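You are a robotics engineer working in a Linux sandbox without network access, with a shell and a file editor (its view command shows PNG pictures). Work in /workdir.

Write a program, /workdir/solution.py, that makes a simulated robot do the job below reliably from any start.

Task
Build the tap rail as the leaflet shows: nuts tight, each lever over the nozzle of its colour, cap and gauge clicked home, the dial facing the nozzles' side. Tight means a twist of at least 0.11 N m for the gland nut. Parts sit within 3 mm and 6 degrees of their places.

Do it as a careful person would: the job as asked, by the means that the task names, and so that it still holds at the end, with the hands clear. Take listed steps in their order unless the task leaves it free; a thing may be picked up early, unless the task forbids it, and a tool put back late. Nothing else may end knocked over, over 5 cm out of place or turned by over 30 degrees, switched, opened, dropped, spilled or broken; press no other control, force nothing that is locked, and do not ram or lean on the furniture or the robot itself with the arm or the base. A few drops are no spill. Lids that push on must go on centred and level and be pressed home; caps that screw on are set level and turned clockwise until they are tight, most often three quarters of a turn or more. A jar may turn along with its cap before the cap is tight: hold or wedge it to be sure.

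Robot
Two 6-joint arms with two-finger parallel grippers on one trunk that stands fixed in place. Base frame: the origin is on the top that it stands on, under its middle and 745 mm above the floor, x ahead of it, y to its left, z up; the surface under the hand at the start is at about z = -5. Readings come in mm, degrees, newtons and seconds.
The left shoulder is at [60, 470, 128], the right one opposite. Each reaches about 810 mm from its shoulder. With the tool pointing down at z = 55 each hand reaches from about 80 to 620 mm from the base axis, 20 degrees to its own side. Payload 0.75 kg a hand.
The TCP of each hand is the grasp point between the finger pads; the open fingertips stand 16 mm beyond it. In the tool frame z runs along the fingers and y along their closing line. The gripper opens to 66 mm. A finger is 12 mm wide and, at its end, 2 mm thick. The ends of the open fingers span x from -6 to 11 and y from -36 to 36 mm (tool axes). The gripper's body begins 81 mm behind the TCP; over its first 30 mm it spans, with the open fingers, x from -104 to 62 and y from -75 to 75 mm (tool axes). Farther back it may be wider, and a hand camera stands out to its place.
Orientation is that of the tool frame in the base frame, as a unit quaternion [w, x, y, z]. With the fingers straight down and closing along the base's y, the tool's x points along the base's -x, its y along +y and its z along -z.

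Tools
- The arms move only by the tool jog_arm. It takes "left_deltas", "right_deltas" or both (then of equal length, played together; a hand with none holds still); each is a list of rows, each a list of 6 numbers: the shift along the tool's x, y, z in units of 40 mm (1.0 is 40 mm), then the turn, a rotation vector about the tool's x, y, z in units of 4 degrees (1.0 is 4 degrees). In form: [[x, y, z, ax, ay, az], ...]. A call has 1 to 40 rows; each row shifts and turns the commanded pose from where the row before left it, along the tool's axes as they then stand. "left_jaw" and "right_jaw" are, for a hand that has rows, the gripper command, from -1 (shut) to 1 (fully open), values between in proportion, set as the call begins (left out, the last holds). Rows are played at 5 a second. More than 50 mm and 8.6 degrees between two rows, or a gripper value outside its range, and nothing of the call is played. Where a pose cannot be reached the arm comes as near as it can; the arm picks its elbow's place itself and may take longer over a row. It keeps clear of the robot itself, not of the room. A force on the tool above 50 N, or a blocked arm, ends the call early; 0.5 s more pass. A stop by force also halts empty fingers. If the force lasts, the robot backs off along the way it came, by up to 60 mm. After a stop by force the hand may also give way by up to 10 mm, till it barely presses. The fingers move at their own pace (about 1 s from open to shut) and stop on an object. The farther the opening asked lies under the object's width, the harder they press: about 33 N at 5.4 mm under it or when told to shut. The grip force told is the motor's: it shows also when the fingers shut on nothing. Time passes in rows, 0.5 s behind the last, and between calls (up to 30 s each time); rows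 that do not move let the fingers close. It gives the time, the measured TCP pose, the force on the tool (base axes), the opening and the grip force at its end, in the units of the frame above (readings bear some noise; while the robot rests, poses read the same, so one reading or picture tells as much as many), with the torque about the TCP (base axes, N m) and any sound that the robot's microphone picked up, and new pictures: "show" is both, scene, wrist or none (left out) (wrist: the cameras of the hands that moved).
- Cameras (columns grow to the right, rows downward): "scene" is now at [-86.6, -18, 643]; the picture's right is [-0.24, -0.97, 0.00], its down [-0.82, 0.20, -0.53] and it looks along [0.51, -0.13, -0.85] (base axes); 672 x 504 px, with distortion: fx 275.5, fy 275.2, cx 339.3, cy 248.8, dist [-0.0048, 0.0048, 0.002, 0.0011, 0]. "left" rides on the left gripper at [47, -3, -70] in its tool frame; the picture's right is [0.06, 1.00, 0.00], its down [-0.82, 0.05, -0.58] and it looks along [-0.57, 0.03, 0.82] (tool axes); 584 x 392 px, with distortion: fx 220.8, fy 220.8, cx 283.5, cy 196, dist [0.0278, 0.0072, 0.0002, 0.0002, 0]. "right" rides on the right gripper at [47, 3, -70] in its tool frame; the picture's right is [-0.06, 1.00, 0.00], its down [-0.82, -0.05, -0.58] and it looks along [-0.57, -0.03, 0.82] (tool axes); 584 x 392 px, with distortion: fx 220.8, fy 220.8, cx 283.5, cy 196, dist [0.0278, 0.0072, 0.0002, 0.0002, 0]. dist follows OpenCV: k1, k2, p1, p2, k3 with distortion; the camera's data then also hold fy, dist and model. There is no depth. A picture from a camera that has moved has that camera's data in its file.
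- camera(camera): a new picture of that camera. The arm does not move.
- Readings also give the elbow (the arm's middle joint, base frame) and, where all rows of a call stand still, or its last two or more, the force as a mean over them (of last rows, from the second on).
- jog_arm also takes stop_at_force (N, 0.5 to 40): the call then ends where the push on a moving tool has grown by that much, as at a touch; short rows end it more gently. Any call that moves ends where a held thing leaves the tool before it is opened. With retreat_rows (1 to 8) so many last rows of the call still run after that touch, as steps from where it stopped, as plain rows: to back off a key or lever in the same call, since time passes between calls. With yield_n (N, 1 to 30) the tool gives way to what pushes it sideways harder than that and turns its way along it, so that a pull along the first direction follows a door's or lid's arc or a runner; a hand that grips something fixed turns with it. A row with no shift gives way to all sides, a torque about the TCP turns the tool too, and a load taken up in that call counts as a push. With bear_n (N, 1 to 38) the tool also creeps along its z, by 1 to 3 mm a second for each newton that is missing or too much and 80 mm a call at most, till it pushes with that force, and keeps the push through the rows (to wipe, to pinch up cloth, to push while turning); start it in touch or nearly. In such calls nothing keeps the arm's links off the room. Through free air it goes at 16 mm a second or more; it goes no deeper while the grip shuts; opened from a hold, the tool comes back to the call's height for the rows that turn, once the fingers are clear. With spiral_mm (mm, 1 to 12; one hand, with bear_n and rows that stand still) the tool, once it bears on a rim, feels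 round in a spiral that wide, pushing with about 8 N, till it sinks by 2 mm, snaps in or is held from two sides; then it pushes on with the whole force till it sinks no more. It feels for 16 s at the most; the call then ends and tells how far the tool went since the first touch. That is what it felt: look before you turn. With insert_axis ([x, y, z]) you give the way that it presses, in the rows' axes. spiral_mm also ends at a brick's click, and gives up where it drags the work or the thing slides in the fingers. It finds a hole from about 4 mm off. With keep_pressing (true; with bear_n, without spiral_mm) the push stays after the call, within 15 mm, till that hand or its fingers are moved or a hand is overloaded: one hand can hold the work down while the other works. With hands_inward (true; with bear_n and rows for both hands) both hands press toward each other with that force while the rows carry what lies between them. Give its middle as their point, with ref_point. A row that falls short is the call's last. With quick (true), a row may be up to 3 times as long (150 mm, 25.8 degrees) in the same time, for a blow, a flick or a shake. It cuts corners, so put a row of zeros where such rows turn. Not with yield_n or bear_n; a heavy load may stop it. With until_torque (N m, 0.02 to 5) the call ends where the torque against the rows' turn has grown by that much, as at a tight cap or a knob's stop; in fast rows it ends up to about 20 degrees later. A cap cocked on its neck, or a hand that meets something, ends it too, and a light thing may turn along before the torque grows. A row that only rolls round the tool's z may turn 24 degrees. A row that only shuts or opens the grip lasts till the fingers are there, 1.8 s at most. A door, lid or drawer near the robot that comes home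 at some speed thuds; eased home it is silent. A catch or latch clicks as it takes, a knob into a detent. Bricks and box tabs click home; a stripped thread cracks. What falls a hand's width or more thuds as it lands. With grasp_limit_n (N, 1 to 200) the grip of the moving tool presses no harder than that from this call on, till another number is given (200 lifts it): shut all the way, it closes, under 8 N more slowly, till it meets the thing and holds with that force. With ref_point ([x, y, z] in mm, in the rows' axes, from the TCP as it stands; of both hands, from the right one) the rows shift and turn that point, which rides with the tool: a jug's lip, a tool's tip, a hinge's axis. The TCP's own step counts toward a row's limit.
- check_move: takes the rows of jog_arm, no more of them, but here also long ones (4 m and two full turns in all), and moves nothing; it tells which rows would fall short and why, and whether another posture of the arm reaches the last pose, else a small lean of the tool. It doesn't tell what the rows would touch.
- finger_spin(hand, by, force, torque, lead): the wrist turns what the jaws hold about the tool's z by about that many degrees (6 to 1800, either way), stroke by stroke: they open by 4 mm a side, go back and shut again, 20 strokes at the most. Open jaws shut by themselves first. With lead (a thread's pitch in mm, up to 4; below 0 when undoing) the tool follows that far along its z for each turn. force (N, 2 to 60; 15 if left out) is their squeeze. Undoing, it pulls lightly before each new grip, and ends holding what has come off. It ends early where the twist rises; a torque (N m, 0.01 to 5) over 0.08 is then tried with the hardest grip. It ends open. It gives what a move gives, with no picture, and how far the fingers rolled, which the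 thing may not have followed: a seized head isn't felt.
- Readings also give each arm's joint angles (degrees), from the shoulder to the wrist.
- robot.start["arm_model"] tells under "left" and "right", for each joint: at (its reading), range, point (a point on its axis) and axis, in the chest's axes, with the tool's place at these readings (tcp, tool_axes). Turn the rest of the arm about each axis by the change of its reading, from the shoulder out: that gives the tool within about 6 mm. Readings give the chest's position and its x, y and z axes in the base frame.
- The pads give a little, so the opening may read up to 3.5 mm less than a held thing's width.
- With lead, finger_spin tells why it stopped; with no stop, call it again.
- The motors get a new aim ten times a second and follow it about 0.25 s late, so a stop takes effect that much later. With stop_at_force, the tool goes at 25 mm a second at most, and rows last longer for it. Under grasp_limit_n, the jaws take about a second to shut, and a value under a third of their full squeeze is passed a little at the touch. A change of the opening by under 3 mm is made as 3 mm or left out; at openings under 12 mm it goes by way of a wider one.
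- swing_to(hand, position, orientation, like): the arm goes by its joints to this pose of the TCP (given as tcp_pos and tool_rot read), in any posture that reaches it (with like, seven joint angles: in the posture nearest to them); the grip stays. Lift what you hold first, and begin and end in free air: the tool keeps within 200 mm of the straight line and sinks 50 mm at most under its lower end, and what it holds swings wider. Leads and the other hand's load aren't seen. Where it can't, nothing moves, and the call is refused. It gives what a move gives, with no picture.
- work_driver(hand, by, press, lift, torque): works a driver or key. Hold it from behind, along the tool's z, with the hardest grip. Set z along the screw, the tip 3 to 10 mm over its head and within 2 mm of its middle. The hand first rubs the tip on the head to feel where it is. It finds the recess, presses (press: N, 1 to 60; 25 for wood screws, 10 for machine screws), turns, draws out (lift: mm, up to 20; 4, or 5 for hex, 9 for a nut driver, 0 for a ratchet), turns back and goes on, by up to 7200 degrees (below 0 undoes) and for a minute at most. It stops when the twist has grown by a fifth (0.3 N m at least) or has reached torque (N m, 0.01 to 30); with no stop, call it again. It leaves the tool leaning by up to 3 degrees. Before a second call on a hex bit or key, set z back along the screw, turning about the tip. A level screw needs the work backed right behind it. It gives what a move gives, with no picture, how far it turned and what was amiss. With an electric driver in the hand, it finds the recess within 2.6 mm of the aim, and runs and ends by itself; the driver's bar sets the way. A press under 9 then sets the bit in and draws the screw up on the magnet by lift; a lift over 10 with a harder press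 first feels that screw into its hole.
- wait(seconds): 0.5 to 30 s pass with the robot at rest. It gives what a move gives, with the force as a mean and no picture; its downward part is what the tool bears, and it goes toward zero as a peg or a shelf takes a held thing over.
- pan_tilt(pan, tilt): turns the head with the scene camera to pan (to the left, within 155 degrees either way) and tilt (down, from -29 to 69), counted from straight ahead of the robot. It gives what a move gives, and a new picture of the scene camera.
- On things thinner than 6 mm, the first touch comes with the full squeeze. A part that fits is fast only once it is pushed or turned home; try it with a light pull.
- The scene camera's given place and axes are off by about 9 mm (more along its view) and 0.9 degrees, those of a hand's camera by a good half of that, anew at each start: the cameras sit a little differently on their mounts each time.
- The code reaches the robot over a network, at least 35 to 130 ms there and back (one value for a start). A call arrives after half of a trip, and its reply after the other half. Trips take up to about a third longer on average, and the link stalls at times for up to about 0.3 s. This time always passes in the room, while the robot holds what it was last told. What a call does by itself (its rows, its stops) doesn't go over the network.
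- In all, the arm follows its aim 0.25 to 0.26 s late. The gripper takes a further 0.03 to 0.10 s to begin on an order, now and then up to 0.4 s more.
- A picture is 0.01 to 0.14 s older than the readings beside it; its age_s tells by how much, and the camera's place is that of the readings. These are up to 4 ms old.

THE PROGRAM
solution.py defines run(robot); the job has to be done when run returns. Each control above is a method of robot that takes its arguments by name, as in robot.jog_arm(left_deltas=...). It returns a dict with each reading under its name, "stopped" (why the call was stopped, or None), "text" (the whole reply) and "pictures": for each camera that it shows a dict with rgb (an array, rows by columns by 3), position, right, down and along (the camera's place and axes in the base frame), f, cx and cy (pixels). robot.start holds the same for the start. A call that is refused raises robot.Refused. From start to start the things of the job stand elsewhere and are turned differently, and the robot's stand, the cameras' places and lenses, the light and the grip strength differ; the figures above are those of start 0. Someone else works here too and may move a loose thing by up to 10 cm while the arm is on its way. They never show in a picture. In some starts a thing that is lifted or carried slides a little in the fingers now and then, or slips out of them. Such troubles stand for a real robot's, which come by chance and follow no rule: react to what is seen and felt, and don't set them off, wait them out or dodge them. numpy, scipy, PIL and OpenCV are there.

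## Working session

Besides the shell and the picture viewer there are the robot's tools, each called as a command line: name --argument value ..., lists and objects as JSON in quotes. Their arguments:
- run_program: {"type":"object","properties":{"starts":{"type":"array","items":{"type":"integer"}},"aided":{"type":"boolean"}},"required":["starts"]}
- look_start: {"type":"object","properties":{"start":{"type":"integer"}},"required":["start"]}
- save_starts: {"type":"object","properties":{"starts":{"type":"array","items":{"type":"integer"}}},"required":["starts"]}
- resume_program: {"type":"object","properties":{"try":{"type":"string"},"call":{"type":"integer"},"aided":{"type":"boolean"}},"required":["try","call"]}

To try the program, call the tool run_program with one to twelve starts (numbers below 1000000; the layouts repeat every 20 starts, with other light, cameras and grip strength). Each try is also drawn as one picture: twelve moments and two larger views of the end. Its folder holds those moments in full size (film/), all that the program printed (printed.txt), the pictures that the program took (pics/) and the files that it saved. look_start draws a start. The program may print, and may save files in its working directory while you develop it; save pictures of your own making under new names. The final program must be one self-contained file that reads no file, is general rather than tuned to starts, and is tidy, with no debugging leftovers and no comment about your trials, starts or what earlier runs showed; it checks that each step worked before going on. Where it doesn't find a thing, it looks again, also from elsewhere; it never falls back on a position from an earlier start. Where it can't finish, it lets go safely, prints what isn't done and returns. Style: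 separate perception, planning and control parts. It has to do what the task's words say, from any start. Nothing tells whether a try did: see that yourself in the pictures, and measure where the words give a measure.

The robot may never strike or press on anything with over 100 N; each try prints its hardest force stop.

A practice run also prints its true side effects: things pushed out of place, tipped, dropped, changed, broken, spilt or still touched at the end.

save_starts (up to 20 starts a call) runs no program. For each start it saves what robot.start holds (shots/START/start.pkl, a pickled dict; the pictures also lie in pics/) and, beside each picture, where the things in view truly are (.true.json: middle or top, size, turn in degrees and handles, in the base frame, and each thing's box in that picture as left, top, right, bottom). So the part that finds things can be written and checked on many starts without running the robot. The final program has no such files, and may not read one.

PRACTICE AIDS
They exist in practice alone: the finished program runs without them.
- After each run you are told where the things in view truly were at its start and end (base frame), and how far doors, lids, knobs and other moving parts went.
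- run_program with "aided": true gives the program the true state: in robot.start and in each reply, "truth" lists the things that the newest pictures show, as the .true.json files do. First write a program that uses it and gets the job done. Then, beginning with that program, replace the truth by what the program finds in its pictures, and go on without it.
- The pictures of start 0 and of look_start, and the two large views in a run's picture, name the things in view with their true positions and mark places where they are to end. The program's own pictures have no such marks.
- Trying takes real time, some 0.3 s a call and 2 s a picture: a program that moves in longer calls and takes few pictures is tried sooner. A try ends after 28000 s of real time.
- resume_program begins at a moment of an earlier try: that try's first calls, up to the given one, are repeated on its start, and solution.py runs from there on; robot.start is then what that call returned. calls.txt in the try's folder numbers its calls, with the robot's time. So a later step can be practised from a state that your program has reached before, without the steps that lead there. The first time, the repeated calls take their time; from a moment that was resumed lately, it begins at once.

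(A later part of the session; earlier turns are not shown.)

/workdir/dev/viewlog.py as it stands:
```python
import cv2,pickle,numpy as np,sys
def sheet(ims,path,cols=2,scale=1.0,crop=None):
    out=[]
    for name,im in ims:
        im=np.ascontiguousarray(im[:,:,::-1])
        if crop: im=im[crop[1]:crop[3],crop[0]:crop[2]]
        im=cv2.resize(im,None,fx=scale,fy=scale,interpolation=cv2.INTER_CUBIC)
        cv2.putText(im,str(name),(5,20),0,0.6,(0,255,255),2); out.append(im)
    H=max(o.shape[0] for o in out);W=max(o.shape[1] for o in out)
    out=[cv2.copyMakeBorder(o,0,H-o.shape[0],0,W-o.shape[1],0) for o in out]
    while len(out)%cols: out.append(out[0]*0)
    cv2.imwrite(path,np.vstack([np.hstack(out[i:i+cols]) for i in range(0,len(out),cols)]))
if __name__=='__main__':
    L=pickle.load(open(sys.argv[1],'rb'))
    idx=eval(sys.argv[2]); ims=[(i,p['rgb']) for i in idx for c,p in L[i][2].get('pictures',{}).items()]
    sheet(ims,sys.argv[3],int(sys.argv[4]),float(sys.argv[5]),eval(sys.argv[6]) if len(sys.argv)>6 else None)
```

```bash
cd /workdir; cat src/45_survey.py src/50_bench.py src/60_paths.py
```

```text
def carry(lever):
    """Maps a shift and turn at one point to those at the point that lies lever away."""
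    result = np.eye(6)
    result[:3, 3:] = np.radians(np.cross(np.eye(3), lever)).T
    return result


class Calibration:
    """How an arm's true joints and its camera's true mount differ from the stated ones."""

    DOUBT = np.r_[[2.0] * 6, 0.6, 0.6, 0.3, 7.0, 5.0, 7.0, 0.6, 0.6, 0.6]
    YIELDING = [1, 2, 4]

    def __init__(self, linkage, stated_mount):
        self.linkage, self.stated_mount = linkage, stated_mount
        self.values = np.zeros(len(self.DOUBT))

    @property
    def mount(self):
        return nudge(self.stated_mount, self.values[9:])

    def joint_errors(self, joints):
        """Each joint's error for each unit of the first nine values: its offset and its sag."""
        return np.c_[np.eye(6), np.diag(self.linkage.sag(joints))[:, self.YIELDING]]

    def true(self, read):
        return read + self.joint_errors(read) @ self.values[:9]

    def read(self, true):
        guess = true - self.values[:6]
        return guess + true - self.true(guess)

    def camera(self, read):
        return self.linkage.tool(self.true(read)) @ self.mount


class Landmark:
    """Something that stands level on the table, with how far its pose is in doubt."""

    def __init__(self, shape, place, doubt):
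        self.shape, self.pose, self.guess, self.doubt = shape, place, place, np.array(doubt, float)


Sighting = collections.namedtuple("Sighting", "calibration joints landmark seen weight")


class Survey:
    """Finds the arms' calibrations and the landmarks' poses that best explain all sightings."""

    def __init__(self, calibrations):
        self.calibrations, self.landmarks, self.sightings = list(calibrations), [], []
        self.covariance = np.diag(np.concatenate([c.DOUBT for c in self.calibrations]) ** 2)

    def add(self, calibration, joints, landmark, view, found):
        """Takes in the fit of a landmark, or of the hand's own fingers if landmark is None."""
        floor = [0.3, 0.2, 0.7, 0.3, 0.3, 0.3] if landmark is None else [0.15] * 3 + [0.08] * 3
        covariance = np.linalg.inv(found.information + 1e-6 * np.eye(6)) + np.diag(floor) ** 2
        axes = np.kron(np.eye(2), view.pose[:3, :3])
        weight = axes.T @ np.linalg.inv(covariance) @ axes
        if landmark is not None and landmark not in self.landmarks:
            self.landmarks.append(landmark)
        self.sightings.append(Sighting(calibration, joints, landmark, inverse(view.pose) @ found.pose, weight))
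        for _ in range(4):
            self._improve()

    def _columns(self, item):
        if isinstance(item, Calibration):
            return 15 * self.calibrations.index(item) + np.arange(15)
        first = 15 * len(self.calibrations) + 1 + 3 * self.landmarks.index(item)
        return np.array([first, first + 1, 15 * len(self.calibrations), first + 2])

    def _linearise(self, sighting, size):
        """A sighting's error, its derivatives by all unknowns, and its weight."""
        calibration, slope = sighting.calibration, np.zeros((6, size))
        columns, tool, target = self._columns(calibration), np.eye(4), np.eye(4)
        if sighting.landmark is not None:
            joints = calibration.true(sighting.joints)
            tool, target = calibration.linkage.tool(joints), sighting.landmark.pose
            slope[:, columns[:9]] = (carry(target[:3, 3] - tool[:3, 3]) @ calibration.linkage.jacobian(joints)
                                     @ calibration.joint_errors(sighting.joints))
            slope[:, self._columns(sighting.landmark)] = -np.eye(6)[:, [0, 1, 2, 5]]
        camera = tool @ calibration.mount
        slope[:, columns[9:]] = carry(target[:3, 3] - camera[:3, 3]) @ np.kron(np.eye(2), tool[:3, :3])
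        axes = np.kron(np.eye(2), camera[:3, :3])
        return difference(camera @ sighting.seen, target), slope, axes @ sighting.weight @ axes.T

    def _improve(self):
        size = 15 * len(self.calibrations) + 1 + 3 * len(self.landmarks)
        normal, pull = np.eye(size) * 1e-6, np.zeros(size)
        priors = [(c, c.values, c.DOUBT) for c in self.calibrations]
        priors += [(m, difference(m.pose, m.guess)[[0, 1, 2, 5]], m.doubt) for m in self.landmarks]
        for item, off, doubt in priors:
            columns = self._columns(item)
            normal[columns, columns] += doubt ** -2
            pull[columns] += off / doubt ** 2
        for sighting in self.sightings:
            error, slope, weight = self._linearise(sighting, size)
            weight = weight / math.sqrt(1 + error @ weight @ error / 12)
            normal += slope.T @ weight @ slope
            pull += slope.T @ weight @ error
        self.covariance = np.linalg.inv(normal)
        step = -self.covariance @ pull
        for calibration in self.calibrations:
            calibration.values = calibration.values + step[self._columns(calibration)]
        for landmark in self.landmarks:
            x, y, z, yaw = step[self._columns(landmark)]
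            landmark.pose = nudge(landmark.pose, np.array([x, y, z, 0, 0, yaw]))
            landmark.pose[2, 3] = self.landmarks[0].pose[2, 3]


RAIL = rail_shape()


def find_large(shape, edges, middle, half_size, yaws):
    """Fits of a large thing anywhere in a rectangle of the table, the best first."""
    places = [pose((*middle, 0), rotation(Z * yaw)) for yaw in yaws]
    starts = likely_places(shape, [edges], places, grid(*half_size, 8), 6, apart=12)
    if yaws[-1] - yaws[0] > 170:
        starts += [start @ turn(Z, 180) for start in starts]
    fits = [fit(shape, [edges.view], start, spread([20, 20, 4, 1, 1, 6]), (4, 3, 2.5, 2, 1.5)) for start in starts]
    return sorted(fits, key=lambda found: -found.support)


def find_near(shape, view, guess, reach, yaws=(-4, 0, 4), clutter=None):
    """The best fit of a large thing that stands within about reach mm of guess."""
    edges, starts = EdgeMap(view, 3), []
    for yaw in yaws:
        starts += likely_places(shape, [edges], [guess @ turn(Z, yaw)], grid(reach, reach, 3), 1)
    fits = [fit(shape, [view], start, spread([8, 8, 8, 2, 2, 2]), WIDE[2:], clutter) for start in starts]
    return max(fits, key=lambda found: found.support)


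def find_fingers(view, opening):
    """Where the fingers stand in a view whose camera is placed in the tool's frame."""
    shape, prior = finger_outline(opening), spread([7, 7, 7, 0.6, 0.6, 0.6])
    fits = [fit(shape, [view], shift(x, 0, 0), prior, (24, 18, 14) + WIDE) for x in (0, -8, 8)]
    return max(fits, key=lambda found: found.support)


class Bench:
    """What is known of the things on the table."""

    def __init__(self, rail, boards, leaflet):
        self.rail, self.boards, self.leaflet = rail, boards, leaflet
        self.parts = []

    @property
    def table(self):
        return self.rail.pose[2, 3]

    def obstacles(self, without=()):
        result = robot_shape()
        result.box((-2000, -2000, self.table - 100), (2000, 2000, self.table))
        for thing in [self.rail, self.leaflet, *self.boards.values(), *self.parts]:
            if thing not in without and thing.pose is not None:
                result.add(thing.shape, thing.pose, edges=False)
        return result


def first_look(view):
    """The rail, the boards and the leaflet as the head's camera shows them."""
    edges, half_turn, doubt = EdgeMap(view, 2), range(0, 180, 5), [25, 25, 10, 4]
    boards = {}
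    for side, y, holders in ("left", 290, PLUG_HOLDERS), ("right", -290, GAUGE_HOLDERS):
        shape = board_shape(holders)
        boards[side] = Landmark(shape, level(find_large(shape, edges, (300, y), (200, 200), half_turn)[0].pose), doubt)
    rail = find_large(RAIL, edges, (290, 0), (180, 240), half_turn)[0]
    leaflet = find_large(leaflet_shape(), edges, (480, 0), (160, 240), range(-130, -49, 3))[0]
    return Bench(Landmark(RAIL, level(rail.pose), doubt), boards, Landmark(leaflet_shape(), level(leaflet.pose), doubt))


# ----------------------------------------------------------------------------
# Planning: free ways for an arm, places to look from, and grasps.
# ----------------------------------------------------------------------------

def straight_path(linkage, joints, tool):
    start = linkage.tool(joints)
    step = difference(tool, start)
    count = math.ceil(max(np.linalg.norm(step[:3]) / 8, np.linalg.norm(step[3:]) / 4, 1))
    return [linkage.joints(nudge(start, step * (k + 1) / count)) for k in range(count)]


def polar(linkage, joints):
    """A posture as waist angle, the wrist's reach and height, and the hand's three angles."""
    wrist = linkage.frames(joints)[4][:3, 3] - linkage.shoulder
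    return np.array([joints[0], math.hypot(*wrist[:2]), wrist[2], joints[3], joints[[1, 2, 4]].sum(), joints[5]])


def from_polar(linkage, values):
    waist, reach, height, forearm, pitch, roll = values
    reach = min(reach, math.sqrt(594 ** 2 - height ** 2))
    wrist = linkage.shoulder + rotation(Z * waist) @ (reach, 0, height)
    _, shoulder, elbow = linkage.joints(pose(wrist - Z * linkage.HAND, DOWN))[:3]
    return np.array([waist, shoulder, elbow, forearm, np.clip(pitch - shoulder - elbow, 14, 120), roll])


class Space:
    """The room that is left for one arm, with its fingers at some opening and what they hold."""

    def __init__(self, linkage, obstacles, opening, load=np.zeros((0, 3))):
        self.linkage, self.obstacles = linkage, obstacles
        self.balls = np.vstack([hand_balls(opening), np.c_[load, np.zeros(len(load))]])

    def gap(self, joints):
        frames = self.linkage.frames(joints)
        hand = apply(frames[-1] @ shift(0, 0, self.linkage.HAND), self.balls[:, :3])
        forearm = apply(frames[3], np.outer([130, 190, 250], Z))
        radii = np.r_[self.balls[:, 3], 35, 35, 40]
        return float((self.obstacles.clearance(np.vstack([hand, forearm])) - radii).min())

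    def route(self, start, end, margin=14.0):
        """The lowest way from one posture to another that keeps clear, or the one that comes nearest to it."""
        a, b = polar(self.linkage, start), polar(self.linkage, end)
        first, last = min(self.gap(start), margin) - 1, min(self.gap(end), margin) - 1
        best, best_lack = None, np.inf
        for rise, inward in (0, 0), (25, 0), (55, 0), (90, 0), (90, 110), (140, 60), (140, 200), (200, 200):
            over = [np.r_[p[0], max(p[1] - inward, min(p[1], 260)), min(max(a[2], b[2]) + rise, 430), p[3:]]
                    for p in (a, b)]
            path, corners = [], [a] + (over if rise else []) + [b]
            for p, q in zip(corners, corners[1:]):
                count = math.ceil(np.abs((q - p) / [2.5, 18, 12, 7, 5, 12]).max() + 1e-6)
                path += [from_polar(self.linkage, p + (q - p) * (k + 1) / count) for k in range(count)]
            path[-1] = end
            index = np.arange(len(path))
            wanted = np.minimum(np.minimum(first + 4 * (index + 1), last + 4 * index[::-1]), margin)
            lack = max(want - self.gap(joints) for want, joints in zip(wanted, path))
            if lack <= 0:
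                return path
            if lack < best_lack:
                best, best_lack = path, lack
        return best if best_lack < margin / 2 else None


def viewpoint(mount, target, yaw, away, lean=(0, 0), dip=14.0):
    """The tool pose whose camera, away mm from target, sees it dip degrees off the tool's axis."""
    matrix = rotation(np.r_[lean, 0]) @ rotation(Z * yaw) @ DOWN
    sight = matrix @ (-math.sin(math.radians(dip)), 0, math.cos(math.radians(dip)))
    return pose(target - away * sight - matrix @ mount[:3, 3], matrix)
```

```bash
cd /workdir; cat src/70_arm.py src/80_hand.py; cat dev/build.sh dev/logbot.py
```

```text
# ----------------------------------------------------------------------------
# Control: the arms, with their soft and sticky joints.
# ----------------------------------------------------------------------------

class Setback(Exception):
    """A step didn't go as planned; looking again and another attempt may mend it."""


class Link:
    """The robot, and the last readings that it gave."""

    def __init__(self, robot):
        self.robot, self.reading = robot, robot.start

    def call(self, control, **arguments):
        try:
            reply = getattr(self.robot, control)(**arguments)
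        except self.robot.Refused as refusal:
            raise Setback(f"{control} was refused: {refusal}") from refusal
        if "left_tcp_pos" in reply:
            self.reading = reply
        return reply


class Arm:
    """Moves one arm to true joint angles by aiming past them as far as weight and friction need."""

    STIFFNESS = np.array([0.75, 4.4, 3.9, 0.18, 0.65, 0.18])
    BRISK, STEADY, SLOW = 40.0, 14.0, 3.0

    def __init__(self, link, side):
        self.link, self.side, self.linkage = link, side, Linkage(side)
        camera = stated_camera_pose(link.robot.start["pictures"][side])
        self.calibration = Calibration(self.linkage, inverse(self.stated_tool) @ camera)
        self.aim, self.goal = self.read, self.joints
        self.way, self.trim, self.push = np.zeros(6), np.zeros(6), np.zeros(6)
        self.load = None

    def _reading(self, name):
        return self.link.reading[f"{self.side}_{name}"]

    @property
    def stated_tool(self):
        return pose(self._reading("tcp_pos"), Rotation.from_quat(np.roll(self._reading("tool_rot"), -1)).as_matrix())

    @property
    def read(self):
        return self.linkage.joints(self.stated_tool)

    @property
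    def joints(self):
        return self.calibration.true(self.read)

    @property
    def tool(self):
        return self.linkage.tool(self.joints)

    @property
    def opening(self):
        return float(self._reading("gripper_width"))

    @property
    def force(self):
        return np.array(self._reading("ft_force"), float)

    def view(self, picture=None):
        picture = picture or self.link.call("camera", camera=self.side)["pictures"][self.side]
        view = View(picture, self.calibration.camera(self.read))
        mask_fingers(view, self.tool, self.opening)
        return view

    def take_over(self):
        """Commands the pose that the arm has, so that the command is known."""
        self.aim = self.read
        tool, flip = self.linkage.tool(self.aim), self.linkage.sign
        like = np.insert(self.aim * [flip, 1, 1, flip, 1, flip], 2, 0)
        quaternion = np.roll(Rotation.from_matrix(tool[:3, :3]).as_quat(), 1)
        self.link.call("swing_to", hand=self.side, position=tool[:3, 3].tolist(),
                       orientation=quaternion.tolist(), like=like.tolist())
        self.goal, self.way, self.trim, self.push = self.joints, np.zeros(6), np.zeros(6), np.zeros(6)

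    def _aim_for(self, joints, push):
        sag = self.linkage.sag(joints)
        droop = np.array([0, -1.75 * sag[1], -0.52, 0, 0, 0])
        friction = np.array([0.11, 0.22 + abs(sag[1]), 0.42, 0.13, 0.2, 0.17])
        torque = self.linkage.jacobian(joints).T @ np.r_[np.degrees(push[:3]) / 1000, push[3:]]
        return self.calibration.read(joints) + droop + friction * self.way + self.trim + torque / self.STIFFNESS

    def _rows_to(self, aim):
        step = inverse(self.linkage.tool(self.aim)) @ self.linkage.tool(aim)
        row = np.r_[step[:3, 3] / 40, rotation_vector(step) / 4]
        if np.linalg.norm(row[:3]) > 1.2 or np.linalg.norm(row[3:]) > 2.1:
            return self._rows_to((self.aim + aim) / 2) + self._rows_to(aim)
        self.aim = aim
        return [row.tolist()]

    def _play(self, rows, opening=None, **options):
        if opening is not None:
            options[f"{self.side}_jaw"] = float(np.clip(2 * opening / FULL_OPENING - 1, -1, 1))
        for first in range(0, len(rows), 40):
            reply = self.link.call("jog_arm", **{f"{self.side}_deltas": rows[first:first + 40]}, **options)
            if reply["stopped"] or "out of reach" in reply["text"]:
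                self.aim, self.goal = self.read, self.joints
                self.way, self.trim, self.push = np.zeros(6), np.zeros(6), np.zeros(6)
                raise Setback(f"the {self.side} arm was stopped: {reply['stopped'] or 'out of reach'}")
        return reply

    def follow(self, path, pace=BRISK, push=np.zeros(6), rest=0, **options):
        """Goes through these joint angles at up to pace mm a row, while its push (N, N m) changes to push."""
        path = np.vstack([self.goal, path])
        tools = [self.linkage.tool(joints) for joints in path]
        steps = np.array([difference(b, a) for a, b in zip(tools, tools[1:])])
        lengths = np.maximum(np.linalg.norm(steps[:, :3], axis=1), 5 * np.linalg.norm(steps[:, 3:], axis=1))
        marks = np.r_[0, np.cumsum(lengths + 1e-6)]
        effort = max(marks[-1], np.linalg.norm((push - self.push) * [1, 1, 1, 50, 50, 50]))
        for count in itertools.count(1):
            speeds = np.minimum(np.minimum(np.arange(count), np.arange(count)[::-1]) + 1, 3) * pace / 3
            if speeds.sum() >= effort:
                break
        rows = []
        for share in np.cumsum(speeds) / speeds.sum():
            joints = np.array([np.interp(share * marks[-1], marks, column) for column in path.T])
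            self.way = np.clip(self.way + (joints - self.goal) / 0.15, -1, 1)
            self.goal = joints
            rows += self._rows_to(self._aim_for(joints, self.push + share * (push - self.push)))
        self.push = push
        return self._play(rows + [[0.0] * 6] * rest, **options)

    def slide(self, tool, pace=STEADY, **options):
        """Takes the tool to this pose in a straight line."""
        return self.follow(straight_path(self.linkage, self.goal, tool), pace, **options)

    def learn(self, gain=0.8):
        """Corrects the aim for what the joints, in free air, are now off their goal."""
        error = self.goal - self.joints
        spent = self.way * np.sign(error) > 0.6
        self.trim += gain * error * np.where(spent, 1.0, 0.4)
        self.way = np.clip(self.way + np.where(np.abs(error) > 0.1, error, 0) / 0.4, -1, 1)

    def settle(self, tolerance=0.5, tries=8):
        """Works the tool up to its goal; tells whether it got within tolerance mm sideways."""
        for attempt in range(tries + 1):
            error = difference(self.tool, self.linkage.tool(self.goal))
            if max(np.linalg.norm(error[:2]), abs(error[2]) / 2.5, np.linalg.norm(error[3:]) / 1.5) < tolerance:
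                return True
            if attempt < tries:
                self.learn()
                self.follow([self.goal], self.SLOW)
        return False

    def grip(self, opening, **options):
        rows = 2 + math.ceil(abs(self.opening - opening) / 16)
        return self._play([[0.0] * 6] * rows, opening, **options)


class Crew:
    """Both arms at one bench: one works while the other keeps out of its way."""

    def __init__(self, robot):
        self.link = Link(robot)
        self.arms = {side: Arm(self.link, side) for side in ("left", "right")}
        self.survey = Survey(arm.calibration for arm in self.arms.values())
        self.bench, self.head, self.busy = None, None, None

    def space(self, arm, opening=None, without=()):
        load = np.zeros((0, 3))
        if arm.load is not None:
            load, without = apply(arm.load.grasp, arm.load.shape.points[::3]), (*without, arm.load)
        obstacles = robot_shape() if self.bench is None else self.bench.obstacles(without)
        return Space(arm.linkage, obstacles, arm.opening if opening is None else opening, load)

    def travel(self, arm, tool, opening=None, **options):
        """Takes the tool to this pose by a free way, after the other arm has made room."""
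        if self.busy not in (None, arm):
            self.park(self.busy)
        self.busy = arm
        path = self.space(arm, max(arm.opening, opening or 0)).route(arm.goal, arm.linkage.joints(tool))
        if path is None:
            raise Setback(f"no free way for the {arm.side} arm")
        return arm.follow(path, opening=opening, **options)

    def park(self, arm):
        self.travel(arm, pose((230, -440 * arm.linkage.sign, 280), DOWN))
        self.busy = None

    def choose_view(self, arm, target, wishes, opening=FULL_OPENING):
        """The first of the wished (wrist roll, distance, outward lean, sideways lean) that the arm can take."""
        space, outward = self.space(arm, opening), unit((target - arm.linkage.shoulder) * [1, 1, 0])
        for roll, away, out, side in wishes:
            lean = side * outward + out * np.cross(outward, Z)
            tool = viewpoint(arm.calibration.mount, target, heading(outward) - roll, away, lean[:2])
            joints = arm.linkage.joints(tool)
            if arm.linkage.margin(joints) > 0 and space.gap(joints) > 22:
                return tool
        return None

    def look_from(self, arm, tool, opening=FULL_OPENING):
        reply = self.travel(arm, tool, opening, rest=1, show="wrist")
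        return arm.view(reply["pictures"][arm.side])

    def look_with_head(self):
        return View(self.link.call("pan_tilt", pan=0, tilt=58)["pictures"]["scene"])

    def calibrate_mount(self, arm):
        for opening in (44, FULL_OPENING):
            picture = arm.grip(opening, show="wrist")["pictures"][arm.side]
            view = View(picture, arm.calibration.mount)
            found = find_fingers(view, arm.opening)
            if found.support > 0.7:
                self.survey.add(arm.calibration, None, None, view, found)

    def sight(self, arm, landmark, view, known):
        """Fits a landmark in a view and lets the survey learn from it."""
        yaws = (-3, 0, 3) if landmark in self.survey.landmarks else (-4, 0, 4, 176, 180, 184)
        found = find_near(landmark.shape, view, landmark.pose, 12 if known else 42, yaws)
        if found.support < 0.55 or found.length < 500:
            return False
        if landmark not in self.survey.landmarks:
            landmark.pose = landmark.guess = level(found.pose, self.bench.table)
        self.survey.add(arm.calibration, arm.read, landmark, view, found)
        return True

    def calibrate(self, arm):
        """Looks at the rail from many postures, which shows how the joints' readings are off."""
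        rail, seen = self.bench.rail, 0
        postures = [(90, 240, 0, 0), (150, 190, 10, 18), (40, 190, 25, 0), (0, 180, 8, -18),
                    (-50, 170, 0, 0), (-100, 200, 25, 12), (-150, 170, 5, -8), (-80, 150, 0, 0)]
        for roll, away, out, side in postures:
            middle = apply(rail.pose, (0, 0, BAR_TOP))
            wishes = [(roll, away + farther, out + more, side) for more in range(0, 41, 5) for farther in (0, 30)]
            tool = self.choose_view(arm, middle, wishes)
            if tool is not None:
                seen += self.sight(arm, rail, self.look_from(arm, tool), seen >= 3)
        return seen
#!/bin/sh
# build.sh [extra dev files]
cd /workdir; cat src/*.py > solution.py
for f in "$@"; do cat dev/$f >> solution.py; done
python -c "import ast;ast.parse(open('/workdir/solution.py').read())" && wc -l solution.py


import pickle, time, os, io
class LogBot:
    """dev only: records every call"""
    def __init__(s,robot):
        s._r=robot; s.start=robot.start; s.Refused=robot.Refused; s.log=[('start',{},robot.start)]; s.notes=[]; s.base=0
    def __getattr__(s,name):
        f=getattr(s._r,name)
        def g(**k):
            r=f(**k); s.log.append((name,k,r)); return r
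        return g
    @property
    def n(s): return s.base+len(s.log)-1
    def note(s,*a): s.notes.append((len(s.log)-1,)+a)
    def save(s):
        pickle.dump(s.log,open('log.pkl','wb')); dump(s.notes,'notes.pkl',s)
    def checkpoint(s,c,label=''):
        dump((s.n,c),f'ck{s.n}.pkl',s); print('CK',s.n,label)
    def restore(s,path):
        s.base,c=load(path,s); return c
def dump(o,path,bot=None):
    named={id(v):k for k,v in globals().items() if (isinstance(v,type) and v.__module__==Shape.__module__) or type(v).__name__ in('Shape','Kind') or type(v).__mro__[-2:][0].__name__=='Kind'}
    class P(pickle.Pickler):
        def persistent_id(s,x):
            if x is bot and bot is not None: return '@robot'
            return named.get(id(x))
    with open(path,'wb') as f: P(f,4).dump(o)
def load(path,bot=None):
    class U(pickle.Unpickler):
        def persistent_load(s,k): return bot if k=='@robot' else globals()[k]
    return U(open(path,'rb')).load()
np.set_printoptions(suppress=True,linewidth=200,precision=2)
```

```bash
cd /workdir; cat dev/x0.py dev/c2.py dev/show.py dev/ds.py; du -sh runs/* | tail -20; ls runs/008_start0 runs/013_start21 shots shots/0 | head -100
```

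```text
class Part:
    def __init__(s,name,shape,place): s.name,s.shape,s.pose,s.grasp=name,shape,place,None
SH={'taper plug':plug_shape(),'gland nut':nut_shape(),'blanking cap':cap_shape(),'pressure gauge':gauge_shape()}
def from_truth(t,dz):
    n=t['name']; P=pose(t['centre'][:2]+[t['foot_top_z'][0]+dz],rotation(Z*t['yaw']))
    if 'lever' in n: return Part(n,lever_shape(),P@shift(0,17.5,0))
    if 'gauge' in n: P[2,3]=t['centre'][2]+dz; P=P@turn(X,90)@shift(0,0,-38)
    return Part(n,SH[n],P)
def startup(b):
    c=Crew(b)
    for arm in c.arms.values(): arm.take_over(); c.park(arm)
    c.head=c.look_with_head(); tr=b.log[-1][2]['truth']; c.bench=first_look(c.head)
    for side in('right','left'):
        arm=c.arms[side]; c.calibrate_mount(arm); c.calibrate(arm)
        board=c.bench.boards[side]; mid=apply(board.pose,(0,0,10)); out=unit((mid-arm.linkage.shoulder)*[1,1,0]); tan=np.cross(Z,out); n=0
        for roll,d in((90,-80*tan),(90,80*tan),(0,0*out)):
            tool=c.choose_view(arm,mid+d,[(roll,290,o,0) for o in(0,8,-8,16,-16,24,-24)])
            if tool is not None: n+=c.sight(arm,board,c.look_from(arm,tool),n>=1)
    dz=c.bench.table-[t for t in tr if t['name']=='tap rail'][0]['foot_top_z'][0]
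    c.bench.parts=[from_truth(t,dz) for t in tr if 'rail' not in t['name']]
    return c
def rel(c,T): return difference(inverse(c.bench.rail.pose)@T,np.eye(4))
def hand_view(arm,pic):
    v=View(pic,arm.calibration.mount); mask_fingers(v,np.eye(4),arm.opening); return v
def say(arm,r,label):
    print(f"{b_.n} {label}: err {difference(arm.tool,arm.linkage.tool(arm.goal))} F {arm.force} T {r.get(arm.side+'_wrist_torque')} w {arm.opening} gf {r[arm.side+'_grasp_force']}", ' | '.join(l for l in r['text'].split('\n') if not l.startswith(('t:','left_','right_','chest','head','truth','left joints','right joints')))[:500])
def best_yaw(c,arm,make,yaws,opening,without):
    sp=c.space(arm,opening,without); best=None
    for y in yaws:
        qs=[arm.linkage.joints(T) for T in make(y)]
        m=min(arm.linkage.margin(q) for q in qs); g=min(sp.gap(q) for q in qs)
        s=min(m,5)*3+min(g,6)-max(abs(q[5]) for q in qs)/60
        if best is None or s>best[0]: best=(s,y,m,g)
    if best[2]<0 or best[3]<1: print("yaw",best)
    return best[1]
def refit(c,arm,part,view,sig=(5,5,1,1,1,10),R=WIDE):
    f=max((fit(part.shape,[view],shift(x,y,0)@part.pose,spread(sig),R,anchor=part.pose) for x,y in((0,0),(4,0),(-4,0),(0,4),(0,-4))),key=lambda f:f.support)
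    print(b_.n,'refit',part.name,round(f.support,2),difference(f.pose,part.pose)); part.pose=f.pose; b_.note('fit',part.name,view.pose,f.pose,arm.side)
def inhand(arm,r):
    p=arm.load; v=hand_view(arm,r['pictures'][arm.side]); f=fit(p.shape,[v],p.grasp,spread([2,.5,1.5,1,4,4]),NEAR)
    print(b_.n,'inhand',round(f.support,2),difference(f.pose,p.grasp)); p.grasp=f.pose; b_.note('hand',p.name,v.pose,f.pose,arm.side)
def pick(c,arm,part,G,width,force=200):
    """G: tool in part frame"""
    op=min(width+18,66); back=shift(0,0,-45)
    v=c.look_from(arm,part.pose@G@back,op); refit(c,arm,part,v)
    arm.slide(part.pose@G@shift(0,0,-18)); arm.settle(1.0,2); refit(c,arm,part,arm.view(),(2,2,1,1,1,5),NEAR)
    r=arm.slide(part.pose@G,7); n=b_.n; ok=arm.settle(.8,4)
    r=arm.grip(0,grasp_limit_n=force); part.grasp=inverse(arm.tool)@part.pose; arm.load=part
    r=arm.slide(shift(0,0,40)@arm.linkage.tool(arm.goal),show='wrist',rest=1); inhand(arm,r)
def assembly(c,without=None):
    s=Shape().add(RAIL)
    return s
def look_rail(c,arm,r):
    v=arm.view(r['pictures'][arm.side]); cl=Shape()
    for p in c.bench.parts: cl.add(p.shape,arm.tool@p.grasp if p is arm.load else p.pose,edges=False)
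    f=fit(RAIL,[v],c.bench.rail.pose,spread([2,2,2,.4,.4,.5]),NEAR,cl); print(b_.n,'rail',round(f.support,2),round(f.length),difference(f.pose,c.bench.rail.pose)); b_.note('fit','rail',v.pose,f.pose,arm.side); return f.pose
def topgrip(yaw,tip,x=1.5): return turn(Z,yaw)@pose((0,0,tip+FINGERTIP),DOWN)@shift(-x,0,0)
def truth_of(b,name):
    r=b.camera(camera='scene'); return [(t['centre'],t['yaw'],t['tilt'],t['foot_top_z']) for t in r['truth'] if name in t['name']]

def where(arm,site): return difference(inverse(site)@arm.tool@arm.load.grasp,np.eye(4))
def moveto(arm,site,x,y,z,pace=5,**k): return arm.slide(site@shift(x,y,z)@inverse(arm.load.grasp),pace,**k)
def tru(b,side,near,r=30):
    x=b.camera(camera=side); print('   truth',[(t['name'][-6:],t['centre'],t['yaw'],t['tilt'],t['foot_top_z']) for t in x['truth'] if distance(t['centre'][:2],near[:2])<r and 'leaf' not in t['name'] and 'board' not in t['name']])
def carry_over(c,arm,x,z,yaws):
    p=arm.load; site=c.bench.rail.pose@shift(x,0,0)
    ys=best_yaw(c,arm,lambda y:[site@shift(0,0,z)@turn(Z,y)@inverse(p.grasp)],yaws,40,(p,))
    r=c.travel(arm,site@shift(0,0,z+12)@turn(Z,ys)@inverse(p.grasp),rest=1,show='wrist'); inhand(arm,r); R=look_rail(c,arm,r); c.bench.rail.pose=level(R,c.bench.table); return R@shift(x,0,0)@turn(Z,ys)
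def descend(arm,site,zs,dx=0,dy=0,stop=4):
    out=[]
    for z in zs:
        r=moveto(arm,site,dx,dy,z); w=where(arm,site); snd=extra(r)
        out.append(f'{z}:({w[0]:.1f},{w[1]:.1f},{w[2]:.1f},y{w[5]:.0f})F{arm.force[2]:.0f}{snd or ""}')
        if w[2]>z+stop: break
    print(b_.n,' '.join(out)); return w
def let_go(c,arm,site,z,opening):
    p=arm.load; moveto(arm,site,0,0,z); arm.grip(opening); arm.load=None; p.pose=site@shift(0,0,z)
    return arm.slide(shift(0,0,45)@arm.linkage.tool(arm.goal),show='wrist',rest=1)
def grip_pose(point,closing,approach,depth):
    z,y=unit(approach),unit(closing); x=np.cross(y,z); return pose(np.array(point,float)+(depth-FINGERTIP)*z-PAD_X*x,np.c_[x,y,z])
def extra(r): return [l for l in r['text'].split('\n') if not l.startswith(('t:','left_','right_','chest','head','truth','left joints','right joints'))]
def press(c,arm,top,forces,yaws=range(0,360,15)):
    y=best_yaw(c,arm,lambda y:[top@topgrip(y,3,3)],yaws,0,()); c.travel(arm,top@topgrip(y,12,3),0); arm.slide(top@topgrip(y,2,3),5); arm.settle(.8,3); arm.slide(top@topgrip(y,-1,3),5); out=[]
    for f in forces:
        r=arm.follow([arm.goal],5,push=np.array([0,0,-f,0,0,0.])); out.append(f"{f}:{apply(inverse(top)@arm.tool,(3,0,FINGERTIP)).round(1)}F{arm.force[2]:.0f}{extra(r) or ''}")
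    print(b_.n,'press',' '.join(out)); arm.follow([arm.goal],10); return arm.slide(top@topgrip(y,45,3),show='wrist',rest=1,opening=50)
import sys,pickle,json,time,glob,os
sys.path.insert(0,'/workdir/dev')
for _f in sorted(glob.glob('/workdir/src/*.py')): exec(compile(open(_f).read(),_f,'exec'))
from viewlog import sheet
np.set_printoptions(suppress=True,linewidth=200,precision=2)
def toolpose(r,h):
    q=r[h+'_tool_rot']; return pose(r[h+'_tcp_pos'],Rotation.from_quat([*q[1:],q[0]]).as_matrix())
def overlay(shape,view,T,scale=3,pad=15,size=None,clutter=None,gamma=.7):
    e=match_edges(shape,T,view,2,clutter); uv=e.pixels
    if len(uv)==0: uv=view.project(T[:3,3])[None].clip(0,view.size-1)
    lo=np.maximum(uv.min(0)-pad,0).astype(int);hi=(uv.max(0)+pad).astype(int)
    if size:
        c=(lo+hi)//2; r=max(hi-lo)//2+1; lo=np.maximum(c-r,0);hi=lo+2*r; scale=size/(2*r)
    im=(255*(view.rgb[lo[1]:hi[1],lo[0]:hi[0]]/255.)**gamma).astype(np.uint8)
    im=cv2.resize(im,None,fx=scale,fy=scale,interpolation=cv2.INTER_CUBIC)
    for p,o,t in zip((uv-lo+.5)*scale-.5,e.offset,e.trust):
        cv2.circle(im,(int(p[0]*16),int(p[1]*16)),18,(0,255,0) if abs(o)<.7 and t>.4 else (255,0,255),-1,cv2.LINE_AA,4)
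    return im
def dark_mask(view):
    g=cv2.GaussianBlur(view.rgb.max(2).astype(np.float32),(0,0),1.5)
    m=(g<40).astype(np.uint8); m[:135]=0; m[:, 235:335]=0
    m=cv2.morphologyEx(m,cv2.MORPH_OPEN,np.ones((9,9),np.uint8))
    n,l=cv2.connectedComponents(m); keep=set(l[-1][l[-1]>0])|set(l[200:,0][l[200:,0]>0])|set(l[200:,-1][l[200:,-1]>0])
    return cv2.dilate(np.isin(l,list(keep)).astype(np.uint8),np.ones((7,7),np.uint8))>0
def geofit(make,g,free,obs,reaches=(4,3,3,2,2,2,1.5,1.5),sig=2.,quiet=False):
    """obs: list of dict(view,T,anchor,prior)"""
    g=dict(g); g0=dict(g)
    for reach in reaches:
        sh=make(g); H=np.zeros((len(free),)*2); b=np.zeros(len(free)); sh2=[make({**g,k:g[k]+.01}) for k in free]
        for o in obs:
            v=o['view']; f=fit(sh,[v],o['T'],o['prior'],(reach,reach),anchor=o['anchor']); T=o['T']=f.pose; o['s']=f.support
            e=match_edges(sh,T,v,reach); eye=apply(inverse(T),v.eye); P0=sh.outline(eye)[0]; w0=visible_outline(sh,T,v)[0]
            if len(w0)==0: continue
            idx=np.argmin(((apply(T,P0)[None]-w0[:,None])**2).sum(2),1)
            G=np.stack([(((s2.outline(eye)[0]-P0)[idx]@T[:3,:3].T)/.01*e.jacobian[:,:3]).sum(1) for s2 in sh2],1); J=e.jacobian
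            w=e.trust*e.length/8/((.3*reach)**2+e.offset**2)
            A=J.T@(w[:,None]*J)+o['prior'];B=J.T@(w[:,None]*G)
            H+=G.T@(w[:,None]*G)-B.T@np.linalg.solve(A,B); b+=G.T@(w*e.offset)-B.T@np.linalg.solve(A,J.T@(w*e.offset)-o['prior']@difference(T,o['anchor']))
        H+=np.eye(len(free))/sig**2; b-=np.array([g[k]-g0[k] for k in free])/sig**2
        for k,x in zip(free,np.linalg.solve(H,b)): g[k]+=1.3*x
    sd=np.sqrt(np.diag(np.linalg.inv(H)))
    if not quiet: print(' '.join(f'{k}={g[k]:.2f}({s:.1f})' for k,s in zip(free,sd)),'support',np.round([o['s'] for o in obs],2))
    return g
def plot(series,title='',size=(300,260),xr=None,yr=None):
    """series: (x,y,colour(s),style) style 'o','x','-'"""
    W,H=size; im=np.full((H,W,3),255,np.uint8); xs=np.concatenate([np.ravel(s[0]) for s in series]); ys=np.concatenate([np.ravel(s[1]) for s in series])
    x0,x1=xr or (xs.min(),xs.max()+1e-6); y0,y1=yr or (ys.min(),ys.max()+1e-6); P=lambda x,y:(int(35+(x-x0)/(x1-x0)*(W-45)),int(H-20-(y-y0)/(y1-y0)*(H-45)))
    for lo,hi,ax in((x0,x1,0),(y0,y1,1)):
        st=10**np.floor(np.log10((hi-lo)/2.5)); st*=[k for k in(1,2,5,10) if (hi-lo)/st/k<8][0]
        for t in np.arange(np.ceil(lo/st)*st,hi,st):
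            a,b=(P(t,y0),P(t,y1)) if ax==0 else (P(x0,t),P(x1,t)); cv2.line(im,a,b,(215,)*3); cv2.putText(im,f'{round(t,3):g}',(a[0]-8,H-5) if ax==0 else (0,a[1]+4),0,.36,(0,0,0))
    for x,y,c,st in series:
        p=[P(a,b) for a,b in zip(x,y)]; cs=c if np.ndim(c)==2 else [c]*len(p)
        if st=='-': cv2.polylines(im,[np.array(p)],False,c,1,cv2.LINE_AA)
        else:
            for q,k in zip(p,cs): k=tuple(int(u) for u in k); cv2.circle(im,q,3,k,-1) if st=='o' else cv2.drawMarker(im,q,k,cv2.MARKER_TILTED_CROSS,7,1)
    cv2.putText(im,title,(40,14),0,.45,(0,0,0)); return ('',im)
from c2 import *
exec(open('/workdir/dev/logbot.py').read()); exec(open('/workdir/dev/x0.py').read())
d=sorted(glob.glob('/workdir/runs/'+sys.argv[1]))[-1]; L=pickle.load(open(d+'/log.pkl','rb')); N=load(d+'/notes.pkl'); ims=[]
N=[n for n in N if n[1] in('fit','hand')]; N=eval('N'+(sys.argv[2] if len(sys.argv)>2 else '[:]'))
for i,k,name,cam,T,side in N:
    r=L[i][2]; v=View(r['pictures'][side],cam); sh=RAIL if name=='rail' else SH.get(name) or lever_shape()
    ims.append((f'{i} {k}',overlay(sh,v,T,size=int(sys.argv[4]) if len(sys.argv)>4 else 330,pad=14)))
sheet(ims,'/workdir/v/a.png',int(sys.argv[3]) if len(sys.argv)>3 else 5)
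from c2 import *
class DS:
    def __init__(s,d):
        if not d.startswith('/'): d=sorted(glob.glob(f'/workdir/runs/{d}'))[-1]
        s.L=pickle.load(open(d+'/log.pkl','rb')); s.N=pickle.load(open(d+'/notes.pkl','rb')); s.S=pickle.load(open(d+'/state.pkl','rb'))
        s.cal={}
        for h,(v,m) in s.S['cal'].items():
            c=Calibration(Linkage(h),m); c.values=v; s.cal[h]=c
        s.truth=s.S['truth']
    def view(s,i,h=None):
        r=s.L[i][2]; h=h or list(r['pictures'])[0]
        if h=='scene': return View(r['pictures'][h])
        c=s.cal[h]; q=c.linkage.joints(toolpose(r,h)); v=View(r['pictures'][h],c.camera(q)); v.tool=c.linkage.tool(c.true(q)); v.opening=r[h+'_gripper_width']; mask_fingers(v,v.tool,v.opening); return v
    def views(s,kind,side=None): return [(n,s.view(n[0])) for n in s.N if n[1]==kind and (side is None or n[2]==side)]
    def board_truth(s,side):
        return [t for t in s.truth if 'board' in t['name'] and (t['centre'][1]>0)==(side=='left')][0]
def truthpose(t): return pose(t['centre'][:2]+[t['foot_top_z'][0]],rotation(Z*t['yaw']))
524K	runs/002_start1
12M	runs/003_start0
23M	runs/004_start0
1.3M	runs/005_start0
38M	runs/005_start6
38M	runs/005_start9
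5.4M	runs/006_start0
5.3M	runs/006_start7
3.9M	runs/007_start0
41M	runs/008_start0
41M	runs/008_start3
50M	runs/009_start1
17M	runs/010_start1
4.5M	runs/011_start1
1.6M	runs/012_start1
68M	runs/013_start21
16M	runs/014_start21
22M	runs/015_start21
16M	runs/016_start21
runs/008_start0:
calls.txt
film.png
log.pkl
notes.pkl
printed.txt
solution.py
state.pkl

runs/013_start21:
calls.txt
ck151.pkl
ck183.pkl
ck32.pkl
ck54.pkl
ck76.pkl
film.png
log.pkl
notes.pkl
printed.txt
solution.py

shots:
0
1
10
11
12
13
14
15
16
17
18
19
2
3
4
5
6
7
8
9

shots/0:
pics
start.pkl
```

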